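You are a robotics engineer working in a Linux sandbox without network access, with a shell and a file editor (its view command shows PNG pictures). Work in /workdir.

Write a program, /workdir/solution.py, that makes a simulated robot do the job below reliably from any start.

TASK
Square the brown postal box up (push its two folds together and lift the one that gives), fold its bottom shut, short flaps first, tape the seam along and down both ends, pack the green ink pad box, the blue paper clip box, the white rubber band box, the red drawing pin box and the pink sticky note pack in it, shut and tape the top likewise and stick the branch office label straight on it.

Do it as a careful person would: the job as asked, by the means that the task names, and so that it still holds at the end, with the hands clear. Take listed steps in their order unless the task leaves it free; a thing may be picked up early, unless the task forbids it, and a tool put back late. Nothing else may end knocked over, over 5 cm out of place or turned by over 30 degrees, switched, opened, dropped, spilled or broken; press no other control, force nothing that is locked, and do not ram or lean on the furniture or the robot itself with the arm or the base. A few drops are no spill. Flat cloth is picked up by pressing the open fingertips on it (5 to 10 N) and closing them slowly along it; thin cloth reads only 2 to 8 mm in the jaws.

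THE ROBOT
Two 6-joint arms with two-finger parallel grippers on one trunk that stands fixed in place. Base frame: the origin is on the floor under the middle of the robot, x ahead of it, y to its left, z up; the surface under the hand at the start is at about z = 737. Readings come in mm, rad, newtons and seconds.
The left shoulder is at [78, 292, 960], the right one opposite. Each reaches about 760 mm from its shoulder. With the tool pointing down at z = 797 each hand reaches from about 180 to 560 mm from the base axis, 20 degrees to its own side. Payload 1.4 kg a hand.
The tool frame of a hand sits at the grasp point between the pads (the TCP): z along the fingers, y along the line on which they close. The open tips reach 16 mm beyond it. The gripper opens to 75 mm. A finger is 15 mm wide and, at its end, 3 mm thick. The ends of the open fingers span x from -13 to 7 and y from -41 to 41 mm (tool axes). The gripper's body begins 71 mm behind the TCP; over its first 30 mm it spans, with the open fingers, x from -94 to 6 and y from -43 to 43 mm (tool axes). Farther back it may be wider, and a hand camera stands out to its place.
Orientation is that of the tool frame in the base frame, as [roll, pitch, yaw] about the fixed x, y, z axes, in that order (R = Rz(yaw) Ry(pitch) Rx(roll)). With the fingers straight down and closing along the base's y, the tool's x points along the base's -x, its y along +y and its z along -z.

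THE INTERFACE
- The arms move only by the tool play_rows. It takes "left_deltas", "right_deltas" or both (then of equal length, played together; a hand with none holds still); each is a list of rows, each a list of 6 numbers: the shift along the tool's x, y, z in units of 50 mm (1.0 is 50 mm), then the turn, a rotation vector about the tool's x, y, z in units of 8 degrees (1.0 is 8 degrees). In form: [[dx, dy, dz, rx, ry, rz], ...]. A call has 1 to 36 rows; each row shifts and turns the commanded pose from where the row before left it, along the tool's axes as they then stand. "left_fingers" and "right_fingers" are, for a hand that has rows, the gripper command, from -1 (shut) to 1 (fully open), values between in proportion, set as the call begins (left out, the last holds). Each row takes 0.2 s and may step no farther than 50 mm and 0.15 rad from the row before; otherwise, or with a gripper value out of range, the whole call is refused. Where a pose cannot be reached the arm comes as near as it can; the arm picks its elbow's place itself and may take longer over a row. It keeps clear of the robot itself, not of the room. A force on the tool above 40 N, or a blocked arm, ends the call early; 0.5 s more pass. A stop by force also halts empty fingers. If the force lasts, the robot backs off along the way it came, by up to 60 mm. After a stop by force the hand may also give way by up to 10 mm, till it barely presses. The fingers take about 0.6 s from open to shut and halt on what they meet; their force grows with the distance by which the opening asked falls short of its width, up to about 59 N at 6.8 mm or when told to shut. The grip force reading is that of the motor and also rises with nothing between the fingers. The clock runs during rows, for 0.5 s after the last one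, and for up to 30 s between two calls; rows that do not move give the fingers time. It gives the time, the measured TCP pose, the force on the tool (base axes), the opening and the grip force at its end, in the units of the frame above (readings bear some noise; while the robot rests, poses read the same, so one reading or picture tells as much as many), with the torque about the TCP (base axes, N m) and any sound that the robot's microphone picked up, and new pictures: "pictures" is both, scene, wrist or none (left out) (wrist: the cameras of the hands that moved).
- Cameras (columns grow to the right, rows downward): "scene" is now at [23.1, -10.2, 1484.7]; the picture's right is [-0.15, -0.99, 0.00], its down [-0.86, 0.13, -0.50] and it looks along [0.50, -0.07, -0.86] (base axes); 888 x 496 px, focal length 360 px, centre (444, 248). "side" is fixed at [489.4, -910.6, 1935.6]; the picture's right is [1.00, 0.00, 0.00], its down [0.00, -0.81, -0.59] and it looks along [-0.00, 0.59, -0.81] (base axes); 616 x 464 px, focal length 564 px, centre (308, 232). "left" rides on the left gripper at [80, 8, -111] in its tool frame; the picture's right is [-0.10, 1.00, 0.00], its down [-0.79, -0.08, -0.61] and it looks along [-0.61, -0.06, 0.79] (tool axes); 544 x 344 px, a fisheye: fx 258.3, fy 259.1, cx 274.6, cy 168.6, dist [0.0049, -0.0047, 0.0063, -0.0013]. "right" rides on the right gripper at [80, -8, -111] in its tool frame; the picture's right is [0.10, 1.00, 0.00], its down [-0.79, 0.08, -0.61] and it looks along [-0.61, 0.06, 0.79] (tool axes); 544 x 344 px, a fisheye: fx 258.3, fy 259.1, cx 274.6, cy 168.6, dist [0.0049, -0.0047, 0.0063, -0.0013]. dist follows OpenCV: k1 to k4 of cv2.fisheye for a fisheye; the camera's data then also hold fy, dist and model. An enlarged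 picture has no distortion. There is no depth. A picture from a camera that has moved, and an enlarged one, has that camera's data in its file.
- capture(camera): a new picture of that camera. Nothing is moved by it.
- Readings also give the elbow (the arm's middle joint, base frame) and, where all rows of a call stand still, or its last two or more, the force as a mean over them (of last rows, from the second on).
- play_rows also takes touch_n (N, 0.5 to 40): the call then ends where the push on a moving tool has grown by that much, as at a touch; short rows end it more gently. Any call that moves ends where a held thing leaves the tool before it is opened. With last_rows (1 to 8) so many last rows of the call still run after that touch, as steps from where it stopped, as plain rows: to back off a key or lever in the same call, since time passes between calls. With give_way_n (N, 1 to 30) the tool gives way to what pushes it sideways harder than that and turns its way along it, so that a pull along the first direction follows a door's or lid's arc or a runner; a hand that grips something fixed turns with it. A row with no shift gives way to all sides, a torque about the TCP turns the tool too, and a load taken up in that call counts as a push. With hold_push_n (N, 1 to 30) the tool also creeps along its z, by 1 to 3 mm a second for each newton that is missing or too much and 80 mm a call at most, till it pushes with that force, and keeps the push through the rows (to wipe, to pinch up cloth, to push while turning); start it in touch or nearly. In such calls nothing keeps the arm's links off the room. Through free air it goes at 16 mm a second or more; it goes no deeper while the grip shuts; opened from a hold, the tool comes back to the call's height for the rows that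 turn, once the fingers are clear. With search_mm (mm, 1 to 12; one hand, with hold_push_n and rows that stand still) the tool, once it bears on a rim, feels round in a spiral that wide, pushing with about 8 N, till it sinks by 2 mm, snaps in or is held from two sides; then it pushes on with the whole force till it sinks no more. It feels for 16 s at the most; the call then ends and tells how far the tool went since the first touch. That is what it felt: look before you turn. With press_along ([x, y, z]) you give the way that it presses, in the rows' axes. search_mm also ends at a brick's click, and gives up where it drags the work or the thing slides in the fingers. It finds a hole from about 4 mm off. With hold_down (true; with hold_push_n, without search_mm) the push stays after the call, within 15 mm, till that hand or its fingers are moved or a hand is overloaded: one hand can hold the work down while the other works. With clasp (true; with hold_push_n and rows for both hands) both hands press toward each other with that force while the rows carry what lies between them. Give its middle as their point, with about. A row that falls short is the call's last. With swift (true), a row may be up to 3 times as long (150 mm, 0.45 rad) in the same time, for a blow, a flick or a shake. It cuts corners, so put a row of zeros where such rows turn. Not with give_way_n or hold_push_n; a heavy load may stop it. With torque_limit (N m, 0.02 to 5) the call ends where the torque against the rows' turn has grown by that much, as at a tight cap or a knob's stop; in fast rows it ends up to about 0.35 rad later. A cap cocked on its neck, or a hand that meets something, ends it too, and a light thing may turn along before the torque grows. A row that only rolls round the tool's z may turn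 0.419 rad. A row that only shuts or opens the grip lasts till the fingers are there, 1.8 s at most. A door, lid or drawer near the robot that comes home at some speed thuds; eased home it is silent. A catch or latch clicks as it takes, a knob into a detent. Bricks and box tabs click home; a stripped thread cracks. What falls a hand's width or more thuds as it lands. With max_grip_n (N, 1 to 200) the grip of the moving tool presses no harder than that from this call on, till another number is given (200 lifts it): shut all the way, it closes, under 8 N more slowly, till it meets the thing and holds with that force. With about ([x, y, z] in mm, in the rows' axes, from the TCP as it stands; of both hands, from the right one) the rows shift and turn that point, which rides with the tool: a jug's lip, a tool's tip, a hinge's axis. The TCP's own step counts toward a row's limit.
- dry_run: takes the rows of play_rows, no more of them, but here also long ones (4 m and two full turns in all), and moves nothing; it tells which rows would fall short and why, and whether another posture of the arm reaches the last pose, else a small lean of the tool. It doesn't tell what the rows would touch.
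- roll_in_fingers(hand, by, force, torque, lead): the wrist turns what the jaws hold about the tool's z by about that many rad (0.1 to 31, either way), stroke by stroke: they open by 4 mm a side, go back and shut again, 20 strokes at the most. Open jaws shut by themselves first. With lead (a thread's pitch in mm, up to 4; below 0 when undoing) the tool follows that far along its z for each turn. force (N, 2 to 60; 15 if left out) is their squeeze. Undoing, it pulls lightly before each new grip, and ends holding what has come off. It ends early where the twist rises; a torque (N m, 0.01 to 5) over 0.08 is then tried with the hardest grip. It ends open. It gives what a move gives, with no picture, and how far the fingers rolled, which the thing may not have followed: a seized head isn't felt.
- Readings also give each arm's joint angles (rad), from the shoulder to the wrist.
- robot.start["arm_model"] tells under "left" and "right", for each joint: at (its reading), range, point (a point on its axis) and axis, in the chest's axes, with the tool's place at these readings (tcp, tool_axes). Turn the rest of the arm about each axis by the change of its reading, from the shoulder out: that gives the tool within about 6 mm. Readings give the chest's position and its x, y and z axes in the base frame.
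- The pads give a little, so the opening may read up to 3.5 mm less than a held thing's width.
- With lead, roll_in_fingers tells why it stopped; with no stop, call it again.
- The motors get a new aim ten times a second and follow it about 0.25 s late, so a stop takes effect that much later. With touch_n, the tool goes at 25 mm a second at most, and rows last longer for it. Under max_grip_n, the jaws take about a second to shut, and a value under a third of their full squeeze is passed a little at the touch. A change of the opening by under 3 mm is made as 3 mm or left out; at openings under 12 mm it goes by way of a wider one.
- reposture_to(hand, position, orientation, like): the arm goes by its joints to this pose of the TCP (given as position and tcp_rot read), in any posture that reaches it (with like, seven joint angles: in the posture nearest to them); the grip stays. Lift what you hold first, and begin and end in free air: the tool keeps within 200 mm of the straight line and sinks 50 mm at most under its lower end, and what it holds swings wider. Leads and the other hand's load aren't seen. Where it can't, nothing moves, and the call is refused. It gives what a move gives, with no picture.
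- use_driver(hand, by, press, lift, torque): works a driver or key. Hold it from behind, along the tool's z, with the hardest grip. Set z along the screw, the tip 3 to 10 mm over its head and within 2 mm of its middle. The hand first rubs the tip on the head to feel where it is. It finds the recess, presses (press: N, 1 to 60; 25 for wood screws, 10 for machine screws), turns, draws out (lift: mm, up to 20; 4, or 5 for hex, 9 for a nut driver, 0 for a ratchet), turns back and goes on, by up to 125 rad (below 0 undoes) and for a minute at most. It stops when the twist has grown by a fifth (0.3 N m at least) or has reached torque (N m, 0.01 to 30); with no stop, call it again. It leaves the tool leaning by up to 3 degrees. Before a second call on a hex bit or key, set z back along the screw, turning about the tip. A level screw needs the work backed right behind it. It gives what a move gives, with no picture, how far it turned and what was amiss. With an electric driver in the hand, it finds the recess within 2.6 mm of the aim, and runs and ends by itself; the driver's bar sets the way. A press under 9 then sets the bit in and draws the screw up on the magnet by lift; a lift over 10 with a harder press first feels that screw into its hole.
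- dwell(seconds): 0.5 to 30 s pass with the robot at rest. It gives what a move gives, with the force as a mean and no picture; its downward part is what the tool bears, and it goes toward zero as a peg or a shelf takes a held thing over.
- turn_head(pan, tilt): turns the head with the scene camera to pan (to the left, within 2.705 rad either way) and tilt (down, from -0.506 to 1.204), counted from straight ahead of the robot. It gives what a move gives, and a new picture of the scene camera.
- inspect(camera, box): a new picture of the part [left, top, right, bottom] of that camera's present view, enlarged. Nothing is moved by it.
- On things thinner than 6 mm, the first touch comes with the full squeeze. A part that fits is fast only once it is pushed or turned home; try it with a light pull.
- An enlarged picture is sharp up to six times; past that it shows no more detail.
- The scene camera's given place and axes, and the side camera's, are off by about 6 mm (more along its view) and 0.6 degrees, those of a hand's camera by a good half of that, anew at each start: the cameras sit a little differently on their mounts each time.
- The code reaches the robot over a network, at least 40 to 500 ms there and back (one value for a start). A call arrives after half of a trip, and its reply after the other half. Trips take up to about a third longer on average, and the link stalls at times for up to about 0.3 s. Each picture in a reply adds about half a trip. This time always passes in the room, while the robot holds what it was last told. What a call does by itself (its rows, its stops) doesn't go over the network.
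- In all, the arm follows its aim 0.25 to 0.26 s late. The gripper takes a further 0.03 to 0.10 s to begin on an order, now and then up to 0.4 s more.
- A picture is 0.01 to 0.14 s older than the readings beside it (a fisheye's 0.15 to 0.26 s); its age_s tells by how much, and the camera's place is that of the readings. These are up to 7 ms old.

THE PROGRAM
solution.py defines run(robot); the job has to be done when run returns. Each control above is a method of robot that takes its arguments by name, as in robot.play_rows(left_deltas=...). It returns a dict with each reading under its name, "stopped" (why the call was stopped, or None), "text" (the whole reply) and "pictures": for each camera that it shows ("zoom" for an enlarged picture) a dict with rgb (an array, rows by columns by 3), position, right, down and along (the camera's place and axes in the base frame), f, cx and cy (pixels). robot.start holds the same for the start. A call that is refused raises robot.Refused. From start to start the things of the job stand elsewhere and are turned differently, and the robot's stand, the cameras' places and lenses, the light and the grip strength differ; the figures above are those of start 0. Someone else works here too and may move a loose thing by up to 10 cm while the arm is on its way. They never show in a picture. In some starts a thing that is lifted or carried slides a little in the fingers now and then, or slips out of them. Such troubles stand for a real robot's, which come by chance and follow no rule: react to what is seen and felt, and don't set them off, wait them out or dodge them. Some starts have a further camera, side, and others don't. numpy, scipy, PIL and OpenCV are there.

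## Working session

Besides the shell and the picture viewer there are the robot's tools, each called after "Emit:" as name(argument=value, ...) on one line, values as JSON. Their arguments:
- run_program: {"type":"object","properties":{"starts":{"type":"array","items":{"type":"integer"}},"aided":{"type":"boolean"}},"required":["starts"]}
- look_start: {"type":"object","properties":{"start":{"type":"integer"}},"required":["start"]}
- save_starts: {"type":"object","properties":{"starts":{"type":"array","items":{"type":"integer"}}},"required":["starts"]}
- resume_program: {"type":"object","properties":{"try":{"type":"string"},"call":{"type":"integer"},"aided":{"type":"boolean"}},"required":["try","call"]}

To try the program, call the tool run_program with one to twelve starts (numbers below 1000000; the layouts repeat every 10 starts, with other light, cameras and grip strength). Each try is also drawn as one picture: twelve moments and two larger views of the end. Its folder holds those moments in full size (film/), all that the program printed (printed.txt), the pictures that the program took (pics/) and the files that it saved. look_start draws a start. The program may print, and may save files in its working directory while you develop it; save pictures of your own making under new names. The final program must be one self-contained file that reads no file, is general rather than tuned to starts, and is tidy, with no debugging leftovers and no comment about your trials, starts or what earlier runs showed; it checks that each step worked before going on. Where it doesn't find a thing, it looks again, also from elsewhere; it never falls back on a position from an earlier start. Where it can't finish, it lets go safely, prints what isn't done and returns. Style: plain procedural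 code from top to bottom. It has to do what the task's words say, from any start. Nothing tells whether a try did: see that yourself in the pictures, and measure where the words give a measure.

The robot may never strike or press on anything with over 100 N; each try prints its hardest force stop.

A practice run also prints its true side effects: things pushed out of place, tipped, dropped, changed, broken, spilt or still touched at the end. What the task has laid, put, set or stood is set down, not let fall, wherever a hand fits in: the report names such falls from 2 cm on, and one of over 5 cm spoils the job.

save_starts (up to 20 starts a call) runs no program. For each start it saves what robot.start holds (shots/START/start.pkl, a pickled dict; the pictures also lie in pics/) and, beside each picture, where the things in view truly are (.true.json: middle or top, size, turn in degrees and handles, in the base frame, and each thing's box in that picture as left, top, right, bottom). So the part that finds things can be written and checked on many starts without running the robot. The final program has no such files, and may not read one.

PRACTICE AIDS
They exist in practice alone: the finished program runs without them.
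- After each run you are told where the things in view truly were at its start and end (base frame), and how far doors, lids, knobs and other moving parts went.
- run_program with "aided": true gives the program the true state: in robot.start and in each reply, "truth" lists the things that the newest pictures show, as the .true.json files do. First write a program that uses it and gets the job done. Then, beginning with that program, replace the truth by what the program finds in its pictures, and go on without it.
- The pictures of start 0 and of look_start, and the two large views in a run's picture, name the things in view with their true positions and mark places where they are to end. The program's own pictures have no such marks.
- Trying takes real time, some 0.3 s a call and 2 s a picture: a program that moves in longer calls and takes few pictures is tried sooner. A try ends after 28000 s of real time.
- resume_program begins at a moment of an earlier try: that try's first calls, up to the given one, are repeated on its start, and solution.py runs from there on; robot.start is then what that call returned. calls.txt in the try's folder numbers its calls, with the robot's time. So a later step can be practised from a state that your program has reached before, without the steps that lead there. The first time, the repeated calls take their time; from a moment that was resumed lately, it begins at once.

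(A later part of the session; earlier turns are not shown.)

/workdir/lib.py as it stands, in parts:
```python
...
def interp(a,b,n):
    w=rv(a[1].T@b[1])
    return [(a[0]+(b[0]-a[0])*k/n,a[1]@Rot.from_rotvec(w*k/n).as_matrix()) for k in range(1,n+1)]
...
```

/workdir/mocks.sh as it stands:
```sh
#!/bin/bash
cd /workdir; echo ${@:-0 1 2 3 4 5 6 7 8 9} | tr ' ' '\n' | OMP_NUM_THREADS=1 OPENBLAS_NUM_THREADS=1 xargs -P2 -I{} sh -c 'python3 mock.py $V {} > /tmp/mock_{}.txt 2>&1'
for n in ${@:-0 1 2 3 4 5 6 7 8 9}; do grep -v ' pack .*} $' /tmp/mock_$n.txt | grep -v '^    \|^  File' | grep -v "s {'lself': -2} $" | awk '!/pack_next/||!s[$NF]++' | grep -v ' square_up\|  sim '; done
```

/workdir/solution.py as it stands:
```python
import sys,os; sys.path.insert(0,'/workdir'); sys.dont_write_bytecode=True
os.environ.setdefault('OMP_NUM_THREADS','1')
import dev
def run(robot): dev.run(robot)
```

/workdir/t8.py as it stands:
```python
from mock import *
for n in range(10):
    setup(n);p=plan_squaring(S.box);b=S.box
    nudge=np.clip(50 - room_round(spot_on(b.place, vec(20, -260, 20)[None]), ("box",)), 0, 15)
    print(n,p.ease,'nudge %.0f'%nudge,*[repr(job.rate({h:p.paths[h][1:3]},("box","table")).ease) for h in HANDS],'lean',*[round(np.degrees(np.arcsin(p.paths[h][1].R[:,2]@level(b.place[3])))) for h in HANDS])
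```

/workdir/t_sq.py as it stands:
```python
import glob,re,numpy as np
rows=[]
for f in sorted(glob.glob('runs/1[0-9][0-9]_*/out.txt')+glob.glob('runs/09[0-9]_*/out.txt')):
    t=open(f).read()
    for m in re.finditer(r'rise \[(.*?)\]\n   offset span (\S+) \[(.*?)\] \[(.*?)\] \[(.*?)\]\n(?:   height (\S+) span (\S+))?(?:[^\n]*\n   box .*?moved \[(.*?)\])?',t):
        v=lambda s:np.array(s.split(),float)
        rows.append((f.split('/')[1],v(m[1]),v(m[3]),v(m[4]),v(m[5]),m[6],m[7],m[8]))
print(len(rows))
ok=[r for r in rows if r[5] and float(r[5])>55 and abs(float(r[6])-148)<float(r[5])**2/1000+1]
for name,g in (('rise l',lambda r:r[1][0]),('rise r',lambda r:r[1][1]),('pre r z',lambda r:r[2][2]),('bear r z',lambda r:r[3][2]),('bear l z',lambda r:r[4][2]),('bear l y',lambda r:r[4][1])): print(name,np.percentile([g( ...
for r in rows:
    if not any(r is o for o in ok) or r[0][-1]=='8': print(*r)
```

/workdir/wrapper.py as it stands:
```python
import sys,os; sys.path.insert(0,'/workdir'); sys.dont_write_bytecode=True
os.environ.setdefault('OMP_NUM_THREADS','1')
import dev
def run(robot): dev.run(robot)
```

```bash
cd /workdir && sed -i 's/r\[1\]\[1\]/r[1][-1]/' t_sq.py && python3 t_sq.py; cat src/30_plan.py; grep -n -B1 -A8 "^FINGER_BALLS" src/10_arm.py
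```

```text
106
rise l [-1.7 -1.2  0.   2.   3.5]
rise r [-2.9 -1.6  0.   1.4  2.9]
pre r z [-3.5 -1.3  0.5  2.   3.7]
bear r z [-7.2 -3.3  1.1  2.9  3.7]
bear l z [-4.1 -2.7 -0.5  0.1  0.4]
bear l y [-2.7  0.2  3.4  5.9  6.9]
105_start100 [0.2 0.3] [ 0.8 -0.2  1. ] [ 4.3 27.6 10.8] [ -8.9 -19.    3.8] None None None
105_start106 [-0.  -0.2] [-0.  -0.2  0.8] [-3.   4.4 -1.7] [-3.4  0.2 -0.4] 70.6 157.7  3  9 -2
105_start106 [ 0.  -0.2] [-1.5  0.6 -2.3] [-5.5 23.6  2.6] [-15.  -21.7   2.8] None None -1 -1  0
105_start108 [-0.4  0.9] [1.9 0.3 1.4] [5.4 5.6 3.3] [ 0.7  2.7 -0.1] 87.9 88.4 -16 -29   7
105_start108 [-0.6  0.2] [-0.6  1.1 -0.3] [-4.6 25.   4.7] [-13.3 -22.5   5.6] None None -1  0  0
105_start108 [-0.1  0.4] [2.9 0.  2.1] [1.3 6.5 1.3] [-3.5  3.7 -0.3] 94.1 149.2 None
105_start108 [-0.1  0.6] [1.1 0.2 0.9] [1.2 3.2 1.8] [-2.2  0.1 -0.8] 106.7 149.4 None
109_start110 [0.5 0.2] [-0.9 -0.1  0. ] [ 7.2 23.3 11.7] [ -9.  -20.4   3.6] None None -1  0  0
109_start111 [-0.6 -0.8] [-0.4 -1.1 -2.9] [-7.4  8.9 -5.4] [-4.7  3.8 -0.2] 58.4 154.0  1  2 -2
109_start113 [1. 1.] [0.8 1.2 1. ] [14.4 37.  24. ] [-15.5 -21.3  -0.8] None None  1 -1  0
109_start118 [-0.4  1.1] [ 1.8 -0.1  1.7] [6.9 5.3 3.5] [ 2.7  1.7 -0.6] 93.6 93.9 -55 -59  23
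109_start118 [-0.6  0.9] [-1.7 -0.  -0.9] [-6.9 32.2  7.3] [ -8.9 -20.2   4.7] None None 0 0 0
109_start118 [-0.7  0.7] [-0.2 -0.1  0.3] [-2.2  6.4 -1.3] [-1.2  4.  -0.2] None None None
109_start118 [-0.2  0.7] [1.9 3.5 1.6] [ 2.9 23.1  9. ] [-13.2 -20.8   6. ] None None 0 0 0
109_start118 [-0.7  0.4] [ 2.   2.2 -0.4] [0.7 7.1 0.4] [-2.4  2.  -0.5] 82.1 149.3 None
110_start121 [0.9 0.2] [-2.3 -1.  -1.4] [-7.   2.6 -6.3] [-2.4 -0.1 -0.6] 56.6 155.1  0  1 -1
110_start128 [-1.   0.2] [1.6 0.1 1.4] [4.3 5.1 2.6] [ 2.8  2.2 -0.5] 99.9 149.9 None
115_start137 [0.4 4.1] [ 2.2 -0.6  2.3] [11.6 27.  12.8] [-15.6 -23.9   4.4] None None -2  0  0
115_start137 [-0.7 -0.8] [ 1.2 -0.2 -1. ] [-2.   4.9 -0.6] [-1.8 -0.2 -0.2] 69.9 157.7  2 15 -2
115_start139 [ 1.1 -0.9] [-0.2 -0.6 -0.5] [-1.   7.7  1.2] [-3.7  5.5 -0.6] None None None
122_start157 [-0.4 -0.5] [ 0.6 -1.3  0.5] [14.4 22.1 12.5] [-14.5 -21.6   3.1] None None -2 -2  0
123_start158 [-0.5  0.5] [2.8 1.  1.2] [3.6 7.9 3.7] [ 4.1  5.6 -0.6] 99.6 149.8 None
123_start161 [1.1 1. ] [-3.3 -0.8 -2.6] [-7.7  6.1 -3.9] [-6.   3.  -0.3] 52.4 153.2  3  4 -2
123_start164 [ 0.4 -0.5] [1.5 0.3 0.3] [-19.3  30.9   4. ] [ -6.4 -29.2   1.1] None None   1 -18   4
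123_start164 [ 0.3 -0.8] [ 1.6 -0.2  1.8] [-5.5  7.7  0.3] [-1.6  5.5 -0.8] 33.2 150.2 -1 17 -2
123_start168 [4.2 1.2] [ 3.5 -0.1  2.4] [1.8 1.4 2.2] [ 1.2 -1.1 -0.2] 89.8 90.2 23 27  1
123_start168 [-2.3 -1.8] [-0.5  0.8  0.4] [-4.  35.8 10.7] [-10.4 -18.    3. ] None None -1  0  0
123_start168 [-0.5  0.3] [-1.1  0.9  0.1] [-3.1  8.  -0.2] [-1.   5.9 -0.1] 86.9 149.9 None
126_start169 [0.8 2.2] [-0.1 -0.3  0.2] [-0.3 29.7  9.5] [-14.1 -24.    4.8] None None  -2 -11   3
136_start198 [5.9 0.5] [-0.1 -0.1  0.3] [0.1 1.7 0.6] [-1.  -1.9  1. ] 86.2 86.7 28 47  6
136_start198 [-1.2 -1. ] [ 1.1 -0.9  1.3] [-4.7  4.5 -0.4] [-2.2  1.8 -0.4] 96.3 150.1 None
136_start201 [ 0.4 -0.5] [ 1.2 -0.3  0.9] [-20.6  29.2   0.7] [  1.2 -13.5   2.8] None None 0 0 1
136_start201 [ 0.1 -0.4] [1.  0.2 0.9] [-12.8  21.7   2.7] [-1.9 -8.   0.4] None None -1  7 -1
146_start208 [-0.   0.7] [ 2.3 -0.6  2.4] [6.2 4.3 3.8] [ 0.6  3.9 -0.3] 90.8 91.4 -12 -22   4
146_start208 [-0.3 -0.4] [-0.8  0.2 -0.2] [-0.5  6.5 -0.4] [-2.3  4.8 -0.2] 120.0 151.5 None
# ---------------------------------------------------------------- keeping clear of things

Solid = namedtuple("Solid", "centre R half")
# Balls (x, y, z, radius) that cover the gripper's body and camera, and one finger from its pad outward.
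HAND_BALLS = np.array([(x, y, -86, 27) for x in (-16, -72) for y in (-21, 21)]
                      + [(-44, 0, -122, 34), (10, 0, -126, 15), (38, 0, -126, 15), (64, 0, -126, 15), (89, 0, -123, 24)], float)
FINGER_BALLS = np.array([(3, 2, 12, 4.5), (-9, 2, 12, 4.5), (-2, 4, -8, 9), (-22, 4, -8, 8), (-4, 6, -32, 11), (-24, 6, -32, 11),
                         (-44, 5, -32, 9), (-6, 8, -58, 13), (-36, 8, -58, 13), (-68, 6, -58, 11)])


def cover(hand, q, gaps=None, load=None):
    """Balls that cover the arm, from its foot out to its load: their centres for each row of q, and their radii."""
    poses, load = posture(hand, q), load or S.arm[hand].load
    line = poses.pivots - 190 * Z * (np.arange(6) == 0)[:, None]
    centres, radii = [], []
    for joint, (count, radius) in enumerate(((3, 52), (4, 48), (5, 40), (2, 36))):
        along = np.arange(1, count + 1)[:, None] / count
        centres.append(line[:, joint, None] * (1 - along) + line[:, joint + 1, None] * along)
        radii += [radius] * count
    half_gaps = np.array([S.arm[hand].gap if gap is None else gap for gap in gaps or [None]])[:, None, None] / 2
    for balls, side in [(HAND_BALLS, 0), (FINGER_BALLS, 1), (FINGER_BALLS * vec(1, -1, 1, 1), -1)] + ([(load.balls, 0)] if load else []):
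        centres.append(poses.p[:, None] + (balls[:, :3] + side * half_gaps * Y) @ poses.R.transpose(0, 2, 1))
        radii += list(balls[:, 3])
    return np.concatenate(centres, 1), np.array(radii)


def distance(solid, points):
    beyond = abs((points - solid.centre) @ solid.R) - solid.half
    return norm(np.maximum(beyond, 0)) + np.minimum(np.maximum(np.maximum(beyond[..., 0], beyond[..., 1]), beyond[..., 2]), 0)


def room_round(points, ignored, radii=0):
    """The least room between balls and the things in the room."""
    centre, R, half = map(np.array, zip(*[solid for name in S.solids if name not in ignored for solid in S.solids[name]]))
    gaps = distance(Solid(centre[:, None], R, half[:, None]), points.reshape(-1, 3)).min(0)
    return (gaps.reshape(points.shape[:-1]) - radii).min(-1)


def between(a, a_radii, b, b_radii):
    """The room between two sets of balls, row by row."""
    squares = dot(a, a)[:, :, None] + dot(b, b)[:, None] - 2 * a @ b.transpose(0, 2, 1)
    return (np.sqrt(abs(squares)) - a_radii[:, None] - b_radii).min((1, 2))


def clearance(covers, touching=(), moving=HANDS):
    """The least room around the moving arms for each row of their covers."""
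    padded = [(centres, radii + np.where(radii > 35, 20, 7.5)) for centres, radii in covers.values()]  # most round the arms' links
    room = [between(*padded[0], *padded[1])] if len(covers) == 2 else []
    for hand in covers.keys() & moving:
        centres, radii = covers[hand]
        room.append(between(centres[:, :10], radii[:10], centres[:, 14:], radii[14:]))
        room.append(norm((centres[:, 13] - SHOULDER[hand])[:, :2]) - 70)  # right over the shoulder, the arm would swing round
        centres, radii = centres[:, 4:], radii[4:]
        room.append(room_round(centres, touching, radii))
        room.append((centres[..., 2] - radii).min(1) - S.table + 12 * ("table" in touching))
    return np.min(np.broadcast_arrays(*room), 0)


def room_beside(solid, paths):
    """The least room between a solid and an empty hand and its arm on their path."""
    (hand, aims), = paths.items()
    centres, radii = cover(hand, joints_for(hand, aims)[0], [aim.gap for aim in aims], NOTHING)
    return (distance(solid, centres) - radii)[:, 4:].min()


# Lists of aims by hand, and how easily the arms follow them: the least of their spare range (degrees) and room (mm).
Plan = namedtuple("Plan", "ease paths choice", defaults=(None,))


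def rate(paths, touching=(), choice=None, load=None):
    """The plan for these paths; load is what the right hand will carry by then."""
    covers, spare = {}, np.inf
    for hand, aims in paths.items():
        q, margin = joints_for(hand, aims)
        if margin.min() < -15:
            return Plan(margin.min(), paths, choice)
        asked = q + SOFTNESS * torques(posture(hand, q), np.array([aim.p for aim in aims]), np.array([aim.force for aim in aims]))
        spare = min(spare, margin.min(), (asked - JOINT_MIN).min() + 4, (JOINT_MAX - asked).min() + 4)
        if abs(asked - q).max() > 5:  # the robot refuses a pose that lies in its own body, even if the arm never gets there
            centres, radii = cover(hand, asked, load=NOTHING)
            spare = min(spare, (distance(S.solids["robot"][0], centres) - radii)[:, 4:].min())
        covers[hand] = cover(hand, q, [aim.gap for aim in aims], load if hand == "right" else None)
    return Plan(min(spare, clearance(covers, touching).min()), paths, choice)


def easiest(plans, enough=10):
    """The first of the plans that is easy enough, else the easiest one."""
    best = Plan(-np.inf, {})
    for plan in plans:
        best = plan if plan.ease > best.ease else best
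        if best.ease >= enough:
            break
    return best


def both(plan_for):
    """One plan out of those for either hand."""
    left, right = map(plan_for, HANDS)
    return Plan(min(left.ease, right.ease), {**left.paths, **right.paths}, right.choice)


def feasible(plan):
    print("   ease", repr(plan.ease) if hasattr(plan.ease, "why") else "%.0f" % plan.ease) if plan.ease < 5 else None  # DEV
    if plan.ease < -4:
        raise Failed("the arms have no room or reach for the next move")
    return plan


def part(paths, first, end=None):
    return {hand: aims[first:end] for hand, aims in paths.items()}


def starts(paths):
    return {hand: aims[0] for hand, aims in paths.items()}


def by_preference(*ranges):
    """All combinations of the values, those with early values first."""
    picks = sorted(itertools.product(*[range(len(values)) for values in ranges]), key=lambda pick: sum(i * i for i in pick))
    return [tuple(values[i] for values, i in zip(ranges, pick)) for pick in picks]


PACE = vec(4.5, 5, 6, 7, 7, 8)  # how far each joint goes in one row of a free move


def free_way(goals, pace, berth):
    """The hands' aims, row by row, on their way through free air to their goals, round whatever is in the way."""
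    start = np.array([S.arm[hand].q for hand in HANDS])
    end = np.array([joints_for(hand, [goals[hand]])[0][0] if hand in goals else S.arm[hand].q for hand in HANDS])
    moving = np.array([[hand in goals] for hand in HANDS])

    def rows_of(stops):
        legs = [np.linspace(a, b, int(np.ceil((abs(b - a) / PACE).max() / pace)) + 1)[1:] for a, b in zip(stops, stops[1:])]
        return np.concatenate([[stops[0]]] + legs)

    def shortfall(rows):
        rows = np.insert(rows, np.arange(1, len(rows)), (rows[1:] + rows[:-1]) / 2, 0)
        room = clearance({hand: cover(hand, rows[:, i], [goals.get(hand, S.arm[hand].aim).gap]) for i, hand in enumerate(HANDS)}, moving=goals)
        ramp = 2.0 * np.arange(len(rows)) - 2
        return (np.minimum(berth, np.minimum(room[0] + ramp, room[-1] + ramp[::-1])) - room).max()

    random, routes = S.random, [[start, end]]
    for spread in np.linspace(3, 35, 500):
        shares = np.sort(random.uniform(-0.2, 1.2, (2, 2, 1)), 0).clip(0, 1)[:random.integers(1, 3)]
        detours = start + (end - start) * shares + moving * spread * (random.normal(size=(len(shares), 2, 6)) * 0.6 - vec(0, 0.7, 0.3, 0, 0, 0))
        routes.append([start, *np.where(moving, np.clip(detours, JOINT_MIN + 8, JOINT_MAX - 8), start), end])
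    best, least = None, np.inf
    for rows in sorted(map(rows_of, routes), key=len):
        value = shortfall(rows)
        if value < least:
            best, least = rows, value
        if value <= 0:
            break
    if least > 15:
        raise Failed("there is no free way for the arms")
    poses = {hand: posture(hand, best[1:-1, HANDS.index(hand)]) for hand in goals}
    return {hand: [Aim(p, R, at=NIL) for p, R in zip(poses[hand].p, poses[hand].R)] + [goals[hand]] for hand in goals}


def travel(goals, rest=1, pace=1.0, **options):
    """Take the hands through free air to their goals."""
    for berth in (22, 45, 70):
        with contextlib.suppress(Strayed):
            play({hand: aims + aims[-1:] * rest for hand, aims in free_way(goals, pace, berth).items()}, **options)
            print("   astray", astray(*goals).round()) if astray(*goals) > 16 else None  # DEV
            if astray(*goals) < 35:
                return
            for hand in goals:
                start_afresh(hand)
    raise Failed("the arms did not get through")
```

```bash
cd /workdir && ./ed <<'EOF'
sub('60','''vec(0, 110, 9 * lift), 30, -force * Y - 2 * (1 - lift) * Z''','''vec(0, 110, 9 * lift), np.interp(angle, (35, 80), (21, 30)), -force * Y - 2 * (1 - lift) * Z''')
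EOF
python3 t8.py; ./mocks.sh 8 1 | grep "FAILED\|^L\|Error"; cmp wrapper.py solution.py; cat exp.py
```

```text
0 4r:tap@1 nudge 15 13l:boa@0 -1r:tap@0 lean 14 14
1 -10rq3-@7 nudge 0 13l:pin@0 -3r:tap@0 lean 14 38
2 5.477881819069647 nudge 15 12l:boa@0 10r:tap@0 lean 14 27
3 6.805587987797054 nudge 9 13l:boa@0 15r:tap@0 lean 20 14
4 2.566512839459245 nudge 15 13l:boa@0 15r:tap@0 lean 14 38
5 11r:tap@1 nudge 15 13l:pin@0 5r:tap@0 lean 14 14
6 10.376321491889248 nudge 7 13l:boa@0 6r:tap@0 lean 14 14
7 6.268977418109519 nudge 15 13l:boa@0 1r:tap@0 lean 14 14
8 6.311250104500753 nudge 15 10l:boa@0 7r:tap@0 lean 26 14
9 4r:tap@1 nudge 15 13l:pin@0 -1r:tap@0 lean 14 14
L 8 [458. -89. 734. -21.]
L 1 [568. 119. 744.  25.]
from dev import *
def setup(steps):
    D.patience=2
    return steps[:2]
```

Emit:
run_program(starts=[198,168,201,164,100], aided=true)

```text
start 198: the program ran to its end; ended at 212 s after 83 calls; force stops 0; side effects: none; picture: runs/149_start198/film.png
truly, at the start (base frame, mm): green ink pad box middle [530.0, 268.0, 759.0], turned -100.0 degrees; brown postal box inside top [448.0, -5.0, 818.0], turned -111.0 degrees; blue paper clip box middle [422.0, 288.0, 761.0], turned -100.0 degrees; white rubber band box middle [580.0, 167.0, 763.0], turned -100.0 degrees; red drawing pin box middle [401.0, 200.0, 762.0], turned -100.0 degrees; pink sticky note pack middle [488.0, 184.0, 764.0], turned -100.0 degrees; branch office label middle [320.0, -496.0, 815.0], turned -99.0 degrees; brown postal box back bottom flap middle [354.0, -129.0, 751.0], turned to 0.0 degrees (shut 90.0, open 0.0); brown postal box back wall middle [432.0, -159.0, 751.0], turned to 178.0 degrees (shut 90.0, open 0.0); brown postal box front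 bottom flap middle [407.0, 11.0, 742.0], turned to 0.0 degrees (shut 90.0, open 0.0); brown postal box left bottom flap middle [423.0, 42.0, 748.0], turned to 0.0 degrees (shut 90.0, open 0.0); goods board middle [500.0, 228.0, 744.0], turned -100.0 degrees; brown postal box left wall middle [498.0, 14.0, 748.0], turned to 2.0 degrees (shut 90.0, open 0.0); brown postal box back top flap middle [510.0, -189.0, 751.0], turned to 0.0 degrees (shut 90.0, open 0.0); brown postal box front top flap middle [563.0, -49.0, 742.0], turned to 0.0 degrees (shut 90.0, open 0.0); brown postal box left top flap middle [572.0, -15.0, 748.0], turned to 0.0 degrees (shut 90.0, open 0.0)
truly, at the end (base frame, mm): brown postal box middle [454.0, -150.0, 742.0], turned -97.0 degrees; green ink pad box middle [530.0, 268.0, 759.0], turned -100.0 degrees; brown postal box inside top [415.0, -145.0, 818.0], turned -97.0 degrees; blue paper clip box middle [422.0, 288.0, 761.0], turned -100.0 degrees; white rubber band box middle [580.0, 167.0, 763.0], turned -100.0 degrees; red drawing pin box middle [401.0, 200.0, 762.0], turned -100.0 degrees; pink sticky note pack middle [488.0, 184.0, 764.0], turned -100.0 degrees; branch office label middle [320.0, -496.0, 815.0], turned -99.0 degrees; brown postal box back bottom flap middle [370.0, -151.0, 895.0], turned to 0.0 degrees (shut 90.0, open 0.0); brown postal box back wall middle [453.0, -162.0, 895.0], turned to 94.6 degrees (shut 90.0, open 0.0); brown postal box left bottom flap middle [388.0, -35.0, 819.0], turned to 0.0 degrees (shut 90.0, open 0.0); brown postal box right bottom flap middle [360.0, -257.0, 818.0], turned to -0.0 degrees (shut 90.0, open 0.0); brown postal box left wall middle [468.0, -45.0, 819.0], turned to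 85.4 degrees (shut 90.0, open 0.0); brown postal box back top flap middle [536.0, -172.0, 895.0], turned to 0.1 degrees (shut 90.0, open 0.0); brown postal box right wall middle [440.0, -267.0, 818.0], turned to 85.4 degrees (shut 90.0, open 0.0); brown postal box front bottom flap middle [371.0, -139.0, 743.0], turned to 1.2 degrees (shut 90.0, open 0.0)
truly, parts that move: brown postal box back bottom flap turns from 90 (shut) to 0 (open) degrees: 0 at the start, 0 to 0 on the way, 0 at the end; brown postal box back wall turns from 90 (shut) to 0 (open) degrees: 178 at the start, 45 to 178 on the way, 94.6 at the end; brown postal box front bottom flap turns from 90 (shut) to 0 (open) degrees: 0 at the start, 0 to 1.3 on the way, 1.2 at the end; brown postal box left bottom flap turns from 90 (shut) to 0 (open) degrees: 0 at the start, 0 to 0 on the way, 0 at the end; brown postal box left wall turns from 90 (shut) to 0 (open) degrees: 2 at the start, 2 to 135 on the way, 85.4 at the end; brown postal box back top flap turns from 90 (shut) to 0 (open) degrees: 0 at the start, 0 to 0.1 on the way, 0.1 at the end; brown postal box front top flap turns from 90 (shut) to 0 (open) degrees: 0 at the start, 0 to 0 on the way, 0 at the end; brown postal box left top flap turns from 90 (shut) to 0 (open) degrees: 0 at the start, 0 to 0 on the way, 0 at the end

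start 168: the program ran to its end; ended at 438 s after 215 calls; force stops 1, the hardest at 40 N; side effects: post board was pushed out of place; picture: runs/149_start168/film.png
truly, at the start (base frame, mm): green ink pad box middle [530.0, 268.0, 756.0], turned -100.0 degrees; brown postal box inside top [448.0, -5.0, 816.0], turned -111.0 degrees; blue paper clip box middle [422.0, 288.0, 758.0], turned -100.0 degrees; white rubber band box middle [580.0, 167.0, 760.0], turned -100.0 degrees; red drawing pin box middle [401.0, 200.0, 759.0], turned -100.0 degrees; pink sticky note pack middle [488.0, 184.0, 761.0], turned -100.0 degrees; branch office label middle [320.0, -496.0, 812.0], turned -99.0 degrees; brown postal box back bottom flap middle [353.0, -130.0, 748.0], turned to 0.0 degrees (shut 90.0, open 0.0); brown postal box right bottom flap middle [345.0, -164.0, 742.0], turned to -0.0 degrees (shut 90.0, open 0.0); goods board middle [500.0, 228.0, 741.0], turned -100.0 degrees; brown postal box back wall middle [432.0, -159.0, 748.0], turned to 178.0 degrees (shut 90.0, open 0.0); brown postal box right wall middle [419.0, -192.0, 742.0], turned to 2.0 degrees (shut 90.0, open 0.0); brown postal box front bottom flap middle [407.0, 11.0, 739.0], turned to 0.0 degrees (shut 90.0, open 0.0); brown postal box left bottom flap middle [423.0, 42.0, 745.0], turned to 0.0 degrees (shut 90.0, open 0.0); brown postal box back top flap middle [510.0, -189.0, 748.0], turned to 0.0 degrees (shut 90.0, open 0.0); brown postal box right top flap middle [494.0, -221.0, 742.0], turned to -0.0 degrees (shut 90.0, open 0.0)
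truly, at the end (base frame, mm): brown postal box middle [501.0, 107.0, 739.0], turned -113.0 degrees; green ink pad box middle [579.0, 340.0, 756.0], turned -113.0 degrees; brown postal box inside top [464.0, 122.0, 816.0], turned -113.0 degrees; blue paper clip box middle [477.0, 383.0, 758.0], turned -113.0 degrees; white rubber band box middle [606.0, 231.0, 760.0], turned -114.0 degrees; red drawing pin box middle [439.0, 302.0, 759.0], turned -113.0 degrees; pink sticky note pack middle [520.0, 268.0, 761.0], turned -113.0 degrees; branch office label middle [320.0, -496.0, 812.0], turned -99.0 degrees; brown postal box back wall middle [448.0, -19.0, 806.0], turned to 155.2 degrees (shut 90.0, open 0.0); brown postal box back bottom flap middle [370.0, 14.0, 806.0], turned to 0.3 degrees (shut 90.0, open 0.0); brown postal box back top flap middle [525.0, -51.0, 806.0], turned to 0.2 degrees (shut 90.0, open 0.0); brown postal box right wall middle [431.0, -58.0, 771.0], turned to 24.8 degrees (shut 90.0, open 0.0); brown postal box right bottom flap middle [357.0, -26.0, 771.0], turned to -0.0 degrees (shut 90.0, open 0.0); brown postal box right top flap middle [504.0, -89.0, 771.0], turned to 0.0 degrees (shut 90.0, open 0.0); brown postal box left bottom flap middle [444.0, 177.0, 774.0], turned to 0.7 degrees (shut 90.0, open 0.0); brown postal box front bottom flap middle [424.0, 140.0, 739.0], turned to 0.0 degrees (shut 90.0, open 0.0)
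truly, parts that move: brown postal box back bottom flap turns from 90 (shut) to 0 (open) degrees: 0 at the start, 0 to 0.3 on the way, 0.3 at the end; brown postal box right bottom flap turns from 90 (shut) to 0 (open) degrees: -0 at the start, -0 to -0 on the way, -0 at the end; brown postal box back wall turns from 90 (shut) to 0 (open) degrees: 178 at the start, 93.4 to 178 on the way, 155.2 at the end; brown postal box right wall turns from 90 (shut) to 0 (open) degrees: 2 at the start, 2 to 86.6 on the way, 24.8 at the end; brown postal box front bottom flap turns from 90 (shut) to 0 (open) degrees: 0 at the start, 0 to 0.1 on the way, 0 at the end; brown postal box left bottom flap turns from 90 (shut) to 0 (open) degrees: 0 at the start, 0 to 3.1 on the way, 0.7 at the end; brown postal box back top flap turns from 90 (shut) to 0 (open) degrees: 0 at the start, 0 to 0.2 on the way, 0.2 at the end; brown postal box right top flap turns from 90 (shut) to 0 (open) degrees: -0 at the start, -0 to -0 on the way, 0 at the end

start 201: the program ran to its end; ended at 340 s after 149 calls; force stops 0; side effects: none; picture: runs/149_start201/film.png
truly, at the start (base frame, mm): green ink pad box middle [455.0, 477.0, 760.0], turned -86.0 degrees; brown postal box inside top [500.0, 170.0, 820.0], turned -65.0 degrees; blue paper clip box middle [345.0, 469.0, 762.0], turned -86.0 degrees; white rubber band box middle [529.0, 392.0, 764.0], turned -86.0 degrees; red drawing pin box middle [348.0, 379.0, 763.0], turned -86.0 degrees; pink sticky note pack middle [435.0, 385.0, 765.0], turned -86.0 degrees; branch office label middle [605.0, -331.0, 816.0], turned -74.0 degrees; brown postal box back bottom flap middle [523.0, 15.0, 752.0], turned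 to 0.0 degrees (shut 90.0, open 0.0); brown postal box front bottom flap middle [460.0, 151.0, 743.0], turned to 0.0 degrees (shut 90.0, open 0.0); brown postal box left bottom flap middle [448.0, 185.0, 749.0], turned to 0.0 degrees (shut 90.0, open 0.0); goods board middle [436.0, 430.0, 745.0], turned -86.0 degrees; brown postal box back wall middle [599.0, 50.0, 752.0], turned to 178.0 degrees (shut 90.0, open 0.0); brown postal box left wall middle [521.0, 218.0, 749.0], turned to 2.0 degrees (shut 90.0, open 0.0); brown postal box right wall middle [614.0, 18.0, 745.0], turned to 2.0 degrees (shut 90.0, open 0.0); red tape gun middle [577.0, -171.0, 770.0], turned 13.0 degrees
truly, at the end (base frame, mm): brown postal box middle [522.0, 56.0, 743.0], turned -63.0 degrees; green ink pad box middle [455.0, 477.0, 760.0], turned -86.0 degrees; brown postal box inside top [486.0, 38.0, 820.0], turned -63.0 degrees; blue paper clip box middle [345.0, 469.0, 762.0], turned -86.0 degrees; white rubber band box middle [529.0, 392.0, 764.0], turned -86.0 degrees; red drawing pin box middle [348.0, 379.0, 763.0], turned -86.0 degrees; pink sticky note pack middle [435.0, 385.0, 765.0], turned -86.0 degrees; branch office label middle [605.0, -331.0, 816.0], turned -74.0 degrees; brown postal box back bottom flap middle [454.0, 4.0, 896.0], turned to 0.0 degrees (shut 90.0, open 0.0); brown postal box back wall middle [528.0, 42.0, 896.0], turned to 95.9 degrees (shut 90.0, open 0.0); brown postal box left bottom flap middle [403.0, 112.0, 820.0], turned to 0.0 degrees (shut 90.0, open 0.0); brown postal box right bottom flap middle [504.0, -87.0, 819.0], turned to 0.1 degrees (shut 90.0, open 0.0); brown postal box left wall middle [474.0, 149.0, 820.0], turned to 84.1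 degrees (shut 90.0, open 0.0); brown postal box right wall middle [576.0, -51.0, 819.0], turned to 84.1 degrees (shut 90.0, open 0.0); brown postal box back top flap middle [603.0, 80.0, 896.0], turned to 0.0 degrees (shut 90.0, open 0.0); brown postal box left top flap middle [545.0, 185.0, 820.0], turned to 0.0 degrees (shut 90.0, open 0.0)
truly, parts that move: brown postal box back bottom flap turns from 90 (shut) to 0 (open) degrees: 0 at the start, 0 to 0 on the way, 0 at the end; brown postal box front bottom flap turns from 90 (shut) to 0 (open) degrees: 0 at the start, 0 to 0.1 on the way, 0.1 at the end; brown postal box left bottom flap turns from 90 (shut) to 0 (open) degrees: 0 at the start, 0 to 0 on the way, 0 at the end; brown postal box back wall turns from 90 (shut) to 0 (open) degrees: 178 at the start, 45 to 178 on the way, 95.9 at the end; brown postal box left wall turns from 90 (shut) to 0 (open) degrees: 2 at the start, 2 to 135 on the way, 84.1 at the end; brown postal box right wall turns from 90 (shut) to 0 (open) degrees: 2 at the start, 2 to 135 on the way, 84.1 at the end; brown postal box left top flap turns from 90 (shut) to 0 (open) degrees: 0 at the start, 0 to 0 on the way, 0 at the end; brown postal box front top flap turns from 90 (shut) to 0 (open) degrees: 0 at the start, 0 to 0 on the way, 0 at the end

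start 164: the program ran to its end; ended at 125 s after 44 calls; force stops 1, the hardest at 40 N; side effects: none; picture: runs/149_start164/film.png
truly, at the start (base frame, mm): green ink pad box middle [467.0, 529.0, 762.0], turned -76.0 degrees; brown postal box inside top [504.0, 236.0, 821.0], turned -80.0 degrees; blue paper clip box middle [360.0, 503.0, 764.0], turned -76.0 degrees; white rubber band box middle [555.0, 457.0, 766.0], turned -76.0 degrees; red drawing pin box middle [378.0, 414.0, 765.0], turned -76.0 degrees; pink sticky note pack middle [463.0, 435.0, 767.0], turned -76.0 degrees; branch office label middle [691.0, -253.0, 818.0], turned -83.0 degrees; brown postal box back bottom flap middle [485.0, 80.0, 754.0], turned to 0.0 degrees (shut 90.0, open 0.0); brown postal box right bottom flap middle [495.0, 46.0, 747.0], turned to -0.0 degrees (shut 90.0, open 0.0); goods board middle [457.0, 480.0, 747.0], turned -76.0 degrees; brown postal box left bottom flap middle [459.0, 264.0, 751.0], turned to 0.0 degrees (shut 90.0, open 0.0); brown postal box front bottom flap middle [460.0, 228.0, 745.0], turned to 0.0 degrees (shut 90.0, open 0.0); brown postal box back wall middle [568.0, 94.0, 754.0], turned to 178.0 degrees (shut 90.0, open 0.0); brown postal box right wall middle [574.0, 59.0, 747.0], turned to 2.0 degrees (shut 90.0, open 0.0); brown postal box left wall middle [537.0, 277.0, 751.0], turned to 2.0 degrees (shut 90.0, open 0.0); red tape gun middle [603.0, -110.0, 772.0], turned 15.0 degrees
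truly, at the end (base frame, mm): brown postal box middle [553.0, 132.0, 745.0], turned -80.0 degrees; green ink pad box middle [467.0, 529.0, 762.0], turned -76.0 degrees; brown postal box inside top [514.0, 125.0, 821.0], turned -80.0 degrees; blue paper clip box middle [360.0, 503.0, 764.0], turned -76.0 degrees; white rubber band box middle [555.0, 457.0, 766.0], turned -76.0 degrees; red drawing pin box middle [378.0, 414.0, 765.0], turned -76.0 degrees; pink sticky note pack middle [463.0, 435.0, 767.0], turned -76.0 degrees; branch office label middle [691.0, -253.0, 818.0], turned -83.0 degrees; brown postal box back bottom flap middle [473.0, 105.0, 898.0], turned to 0.0 degrees (shut 90.0, open 0.0); brown postal box right bottom flap middle [494.0, 2.0, 821.0], turned to -0.0 degrees (shut 90.0, open 0.0); brown postal box back wall middle [555.0, 119.0, 898.0], turned to 95.2 degrees (shut 90.0, open 0.0); brown postal box right wall middle [573.0, 15.0, 821.0], turned to 84.8 degrees (shut 90.0, open 0.0); brown postal box left bottom flap middle [457.0, 222.0, 822.0], turned to 0.0 degrees (shut 90.0, open 0.0); brown postal box back top flap middle [638.0, 133.0, 898.0], turned to 0.1 degrees (shut 90.0, open 0.0); brown postal box left wall middle [536.0, 236.0, 822.0], turned to 84.8 degrees (shut 90.0, open 0.0); brown postal box right top flap middle [652.0, 28.0, 821.0], turned to 0.0 degrees (shut 90.0, open 0.0)
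truly, parts that move: brown postal box back bottom flap turns from 90 (shut) to 0 (open) degrees: 0 at the start, 0 to 0 on the way, 0 at the end; brown postal box right bottom flap turns from 90 (shut) to 0 (open) degrees: -0 at the start, -0 to -0 on the way, -0 at the end; brown postal box left bottom flap turns from 90 (shut) to 0 (open) degrees: 0 at the start, 0 to 0 on the way, 0 at the end; brown postal box front bottom flap turns from 90 (shut) to 0 (open) degrees: 0 at the start, 0 to 0.1 on the way, 0.1 at the end; brown postal box back wall turns from 90 (shut) to 0 (open) degrees: 178 at the start, 45 to 178 on the way, 95.2 at the end; brown postal box right wall turns from 90 (shut) to 0 (open) degrees: 2 at the start, 2 to 135 on the way, 84.8 at the end; brown postal box left wall turns from 90 (shut) to 0 (open) degrees: 2 at the start, 2 to 135 on the way, 84.8 at the end; brown postal box back top flap turns from 90 (shut) to 0 (open) degrees: 0 at the start, 0 to 0.1 on the way, 0.1 at the end

start 100: the program ran to its end; ended at 141 s after 44 calls; force stops 0; side effects: none; picture: runs/149_start100/film.png
truly, at the start (base frame, mm): brown postal box middle [428.0, 14.0, 742.0], turned -99.0 degrees; green ink pad box middle [494.0, 313.0, 759.0], turned -99.0 degrees; brown postal box inside top [389.0, 20.0, 818.0], turned -99.0 degrees; blue paper clip box middle [385.0, 330.0, 761.0], turned -99.0 degrees; white rubber band box middle [547.0, 213.0, 763.0], turned -99.0 degrees; red drawing pin box middle [367.0, 242.0, 762.0], turned -99.0 degrees; pink sticky note pack middle [454.0, 228.0, 764.0], turned -99.0 degrees; branch office label middle [359.0, -502.0, 815.0], turned -75.0 degrees; goods board middle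 [465.0, 272.0, 744.0], turned -99.0 degrees; brown postal box back bottom flap middle [322.0, -121.0, 751.0], turned to 0.0 degrees (shut 90.0, open 0.0); brown postal box right bottom flap middle [321.0, -157.0, 744.0], turned to -0.0 degrees (shut 90.0, open 0.0); brown postal box left bottom flap middle [355.0, 61.0, 748.0], turned to 0.0 degrees (shut 90.0, open 0.0); brown postal box front bottom flap middle [345.0, 27.0, 742.0], turned to 0.0 degrees (shut 90.0, open 0.0); brown postal box back wall middle [405.0, -134.0, 751.0], turned to 178.0 degrees (shut 90.0, open 0.0); brown postal box left wall middle [434.0, 49.0, 748.0], turned to 2.0 degrees (shut 90.0, open 0.0); brown postal box left top flap middle [513.0, 36.0, 748.0], turned to 0.0 degrees (shut 90.0, open 0.0)
truly, at the end (base frame, mm): brown postal box middle [426.0, -77.0, 742.0], turned -97.0 degrees; green ink pad box middle [494.0, 313.0, 759.0], turned -99.0 degrees; brown postal box inside top [386.0, -72.0, 818.0], turned -97.0 degrees; blue paper clip box middle [385.0, 330.0, 761.0], turned -99.0 degrees; white rubber band box middle [547.0, 213.0, 763.0], turned -99.0 degrees; red drawing pin box middle [367.0, 242.0, 762.0], turned -99.0 degrees; pink sticky note pack middle [454.0, 228.0, 764.0], turned -99.0 degrees; branch office label middle [359.0, -502.0, 815.0], turned -75.0 degrees; brown postal box back bottom flap middle [341.0, -79.0, 895.0], turned to 0.0 degrees (shut 90.0, open 0.0); brown postal box back wall middle [424.0, -89.0, 895.0], turned to 94.6 degrees (shut 90.0, open 0.0); brown postal box left bottom flap middle [358.0, 37.0, 819.0], turned to -0.0 degrees (shut 90.0, open 0.0); brown postal box right bottom flap middle [333.0, -185.0, 818.0], turned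 to 0.0 degrees (shut 90.0, open 0.0); brown postal box left wall middle [438.0, 28.0, 819.0], turned to 85.4 degrees (shut 90.0, open 0.0); brown postal box back top flap middle [508.0, -98.0, 895.0], turned to 0.0 degrees (shut 90.0, open 0.0); brown postal box right wall middle [412.0, -194.0, 818.0], turned to 85.4 degrees (shut 90.0, open 0.0); brown postal box left top flap middle [517.0, 19.0, 819.0], turned to -0.0 degrees (shut 90.0, open 0.0)
truly, parts that move: brown postal box back bottom flap turns from 90 (shut) to 0 (open) degrees: 0 at the start, 0 to 0 on the way, 0 at the end; brown postal box right bottom flap turns from 90 (shut) to 0 (open) degrees: -0 at the start, -0 to -0 on the way, 0 at the end; brown postal box left bottom flap turns from 90 (shut) to 0 (open) degrees: 0 at the start, 0 to 0 on the way, -0 at the end; brown postal box front bottom flap turns from 90 (shut) to 0 (open) degrees: 0 at the start, 0 to 0.1 on the way, 0.1 at the end; brown postal box back wall turns from 90 (shut) to 0 (open) degrees: 178 at the start, 45 to 178 on the way, 94.6 at the end; brown postal box left wall turns from 90 (shut) to 0 (open) degrees: 2 at the start, 2 to 135 on the way, 85.4 at the end; brown postal box left top flap turns from 90 (shut) to 0 (open) degrees: 0 at the start, 0 to 0 on the way, -0 at the end; brown postal box back top flap turns from 90 (shut) to 0 (open) degrees: 0 at the start, 0 to 0 on the way, 0 at the end
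```

```bash
cd /workdir && for f in runs/149*/out.txt; do echo $f; grep "rise\|offset\|height\|up9\|over\|Trouble\|end\|Error" $f | cut -c1-130; done
```

```text
runs/149_start100/out.txt
   rise [ 0.1 -0.5]
   offset span 365.9 [-0.5 -0.7  0.9] [1.5 6.5 3.7] [-2.7  2.9 -1. ]
   height 99.8 span 150.4 [11.3 10.7 13. ] [ 0.7 11.9 -5. ]
37 up9 [  5.2 -69.4   5.4] yaw+1.8 TILT3 w=97 | l[-5 11 -3]F[ 0 -6 -2] r[4 6 7]F[ -1   0 -10] 
41 over [  7.2 -12.6   0.8] yaw+2.4 w=135 | r[ -6 -14   3]F[  2   6 -23] 
== end call 43 t 140.3
runs/149_start164/out.txt
   rise [ 0.6 -1.2]
   offset span 364.9 [0.7 0.7 1.3] [-5.7 10.3  2. ] [-2.9  5.6 -1.4]
   height 133.3 span 151.4 [-0.3 43.3 46.9] [-2.1  8.8 -6.7]
35 up9 [  1.3 -68.5   0.7] yaw+3.5 w=98 | l[-2  9  0]F[ 2 -6 -5] r[-14  10   5]F[  1   1 -12] 
Trouble with squaring the box up: stopped in row 10 (right hand): the force on the tool passed its limit at 40 N (the readings are
== end call 43 t 124.9
runs/149_start168/out.txt
   rise [0.1 1. ]
Trouble with squaring the box up: stopped in row 4 (left hand): the force on the tool passed its limit at 40 N (the readings are f
   rise [-1.   0.4]
   offset span 367.7 [-0.9 -0.9  0.3] [0.6 9.1 3.1] [-0.5  6.9 -0.6]
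   height 94.0 span 150.9 [3.3 9.9 5.4] [ 2.5 10.6 -2.1]
58 up9 [14.  -1.8  1.2] yaw-3.4 w=58 | l[ 30  70 -10]F[ -1 -18 -10] r[ -9 -18 -19]F[ 2  6 -9] 
   rise [-0.8  0. ]
   offset span 363.7 [-1.5 -1.2 -0.1] [-2.4  3.2 -1.8] [-2.5  5.4 -0.2]
   height 104.1 span 134.7 [-5.2 15.9 -3.8] [-0.   0.8  2.4]
   rise [-0.  0.]
   offset span 363.5 [-1.8 -1.5 -2.2] [-6.1 -0.8 -3.8] [-3.5  7.4 -0.6]
   height 119.4 span 149.1 [-5.7  5.1 -2.7] [ 1.4  3.  -0.7]
104 up9 [  5.  -18.5   2. ] yaw-0.5 w=72 | l[14 56 -9]F[  1 -17 -11] r[-4 -4 -3]F[  2   5 -13] 
108 over [  8.4 103.9   1.6] yaw-5.7 w=11 | r[-53 -51 -77]F[ 1  2 -2] 
   rise [-0.1  1.3]
   offset span 367.6 [-1.5 -0.8 -0.6] [-1.2  7.2  0. ] [-1.6  4.8 -1.1]
   height 111.9 span 151.9 [ 8.9 22.4 20.6] [ 3.9 10.2 -7.4]
137 up9 [  2.6 -22.5   2.1] yaw+0.4 w=74 | l[ 14  52 -10]F[ -2 -16  -9] r[ 0 -6 -3]F[  1   4 -11] 
141 over [ 2.5 88.8  1.5] yaw-2.2 w=12 | r[-65 -57 -77]F[ 0  2 -3] 
   rise [-0.6  0.6]
   offset span 367.3 [ 2.9 -1.2  1.8] [5.8 8.3 4.5] [ 1.1  7.1 -1.1]
   height 116.1 span 152.2 [15.9 27.2 25.1] [ 3.7  8.8 -7.4]
170 up9 [  0.5 -21.1   1.7] yaw-0.4 w=72 | l[ 18  53 -10]F[ -1 -16  -9] r[-2 -8 -5]F[  2   5 -12] 
174 over [-0.  93.6  0.7] yaw-3.8 w=11 | r[-69 -55 -79]F[ 1  2 -2] 
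   rise [-0.7  0. ]
   offset span 371.0 [-1.1 -1.4 -1.1] [ 0.7  4.  -0.5] [ 2.   6.2 -0.9]
   height 107.7 span 151.6 [11.2 17.7 17.2] [ 3.6  7.2 -4.5]
198 up9 [  4.9 -20.4   1.4] yaw+4.5 w=73 | l[ 19  51 -10]F[ -2 -14  -7] r[ 1 -8 -3]F[  1   5 -12] 
202 over [-21.3 142.7   1.1] yaw-2.7 w=9 | r[-86 -68 -90]F[ 1  3 -3] 
Trouble with squaring the box up: the arms have no room or reach for the next move.
Trouble with squaring the box up: the arms have no room or reach for the next move.
ENOUGH Error
runs/149_start198/out.txt
   rise [-0.6 -0.4]
   offset span 366.2 [-0.5 -0.2  0.2] [4.5 8.8 4.1] [ 0.8  6.  -1. ]
   height 91.4 span 92.7 [ 9.5 49.7 23.7] [ 0.2 -0.2 -0.9]
   rise [0.1 0.2]
   offset span 311.7 [ 1.1 -1.6  1.6] [ 3.  22.9  8.6] [-24.3 -29.9   1.4]
   rise [-0.  -0.6]
   offset span 366.0 [-0.2 -0.7  0.5] [-2.2  1.7 -1. ] [-4.7 -1.6 -1. ]
   height 120.4 span 153.0 [25.5 18.5 33.6] [-0.8  9.  -6.3]
76 up9 [  7.7 -64.7   3.1] yaw+5.1 TILT2 w=97 | l[-5 12 -5]F[ 0 -5 -1] r[2 4 7]F[ -1   1 -12] 
80 over [11.  -1.4 -0.5] yaw+5.8 w=135 | r[-7 -9 -2]F[  6   5 -24] 
== end call 82 t 211.3
runs/149_start201/out.txt
   rise [ 0.4 -0.7]
   offset span 320.7 [-0.3 -1.5 -0. ] [-24.3  32.    1.9] [ -0.2 -11.1   0.9]
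   rise [ 0.4 -0.6]
   offset span 363.0 [ 0.7 -0.4  1.8] [-3.9 11.   1.7] [-5.5  2.5 -1. ]
   height 35.6 span 46.6 [-89.1  63.9 -15.1] [-0.  -1.7  0.5]
   rise [ 0.7 -0.1]
   offset span 324.8 [ 1.3 -0.3  2.3] [-18.7  28.8   1.7] [  1.5 -11.6   2. ]
Trouble with squaring the box up: the arms have no room or reach for the next move.
   rise [-0.  -0.6]
   offset span 327.9 [-0.3  0.6  0.8] [-31.9  38.3   1.4] [-5.1  4.8 -0.7]
Trouble with squaring the box up: the arms have no room or reach for the next move.
   rise [ 0.4 -0.5]
   offset span 366.4 [0.4 0.5 1. ] [-7.6  8.2 -2.1] [-8.3  3.7 -1. ]
   height 81.8 span 149.1 [-7.7  3.4 -4.7] [-6.8 11.4 -3.7]
142 up9 [  9.2 -70.7   5.4] yaw-2.9 TILT2 w=95 | l[-7  8 -7]F[ 3 -5 -2] r[-1  5  7]F[ -2   1 -12] 
146 over [ -3.3 -22.8   1.3] yaw-3.3 w=135 | r[  3 -22   0]F[  2   5 -18] 
== end call 148 t 339.5
```

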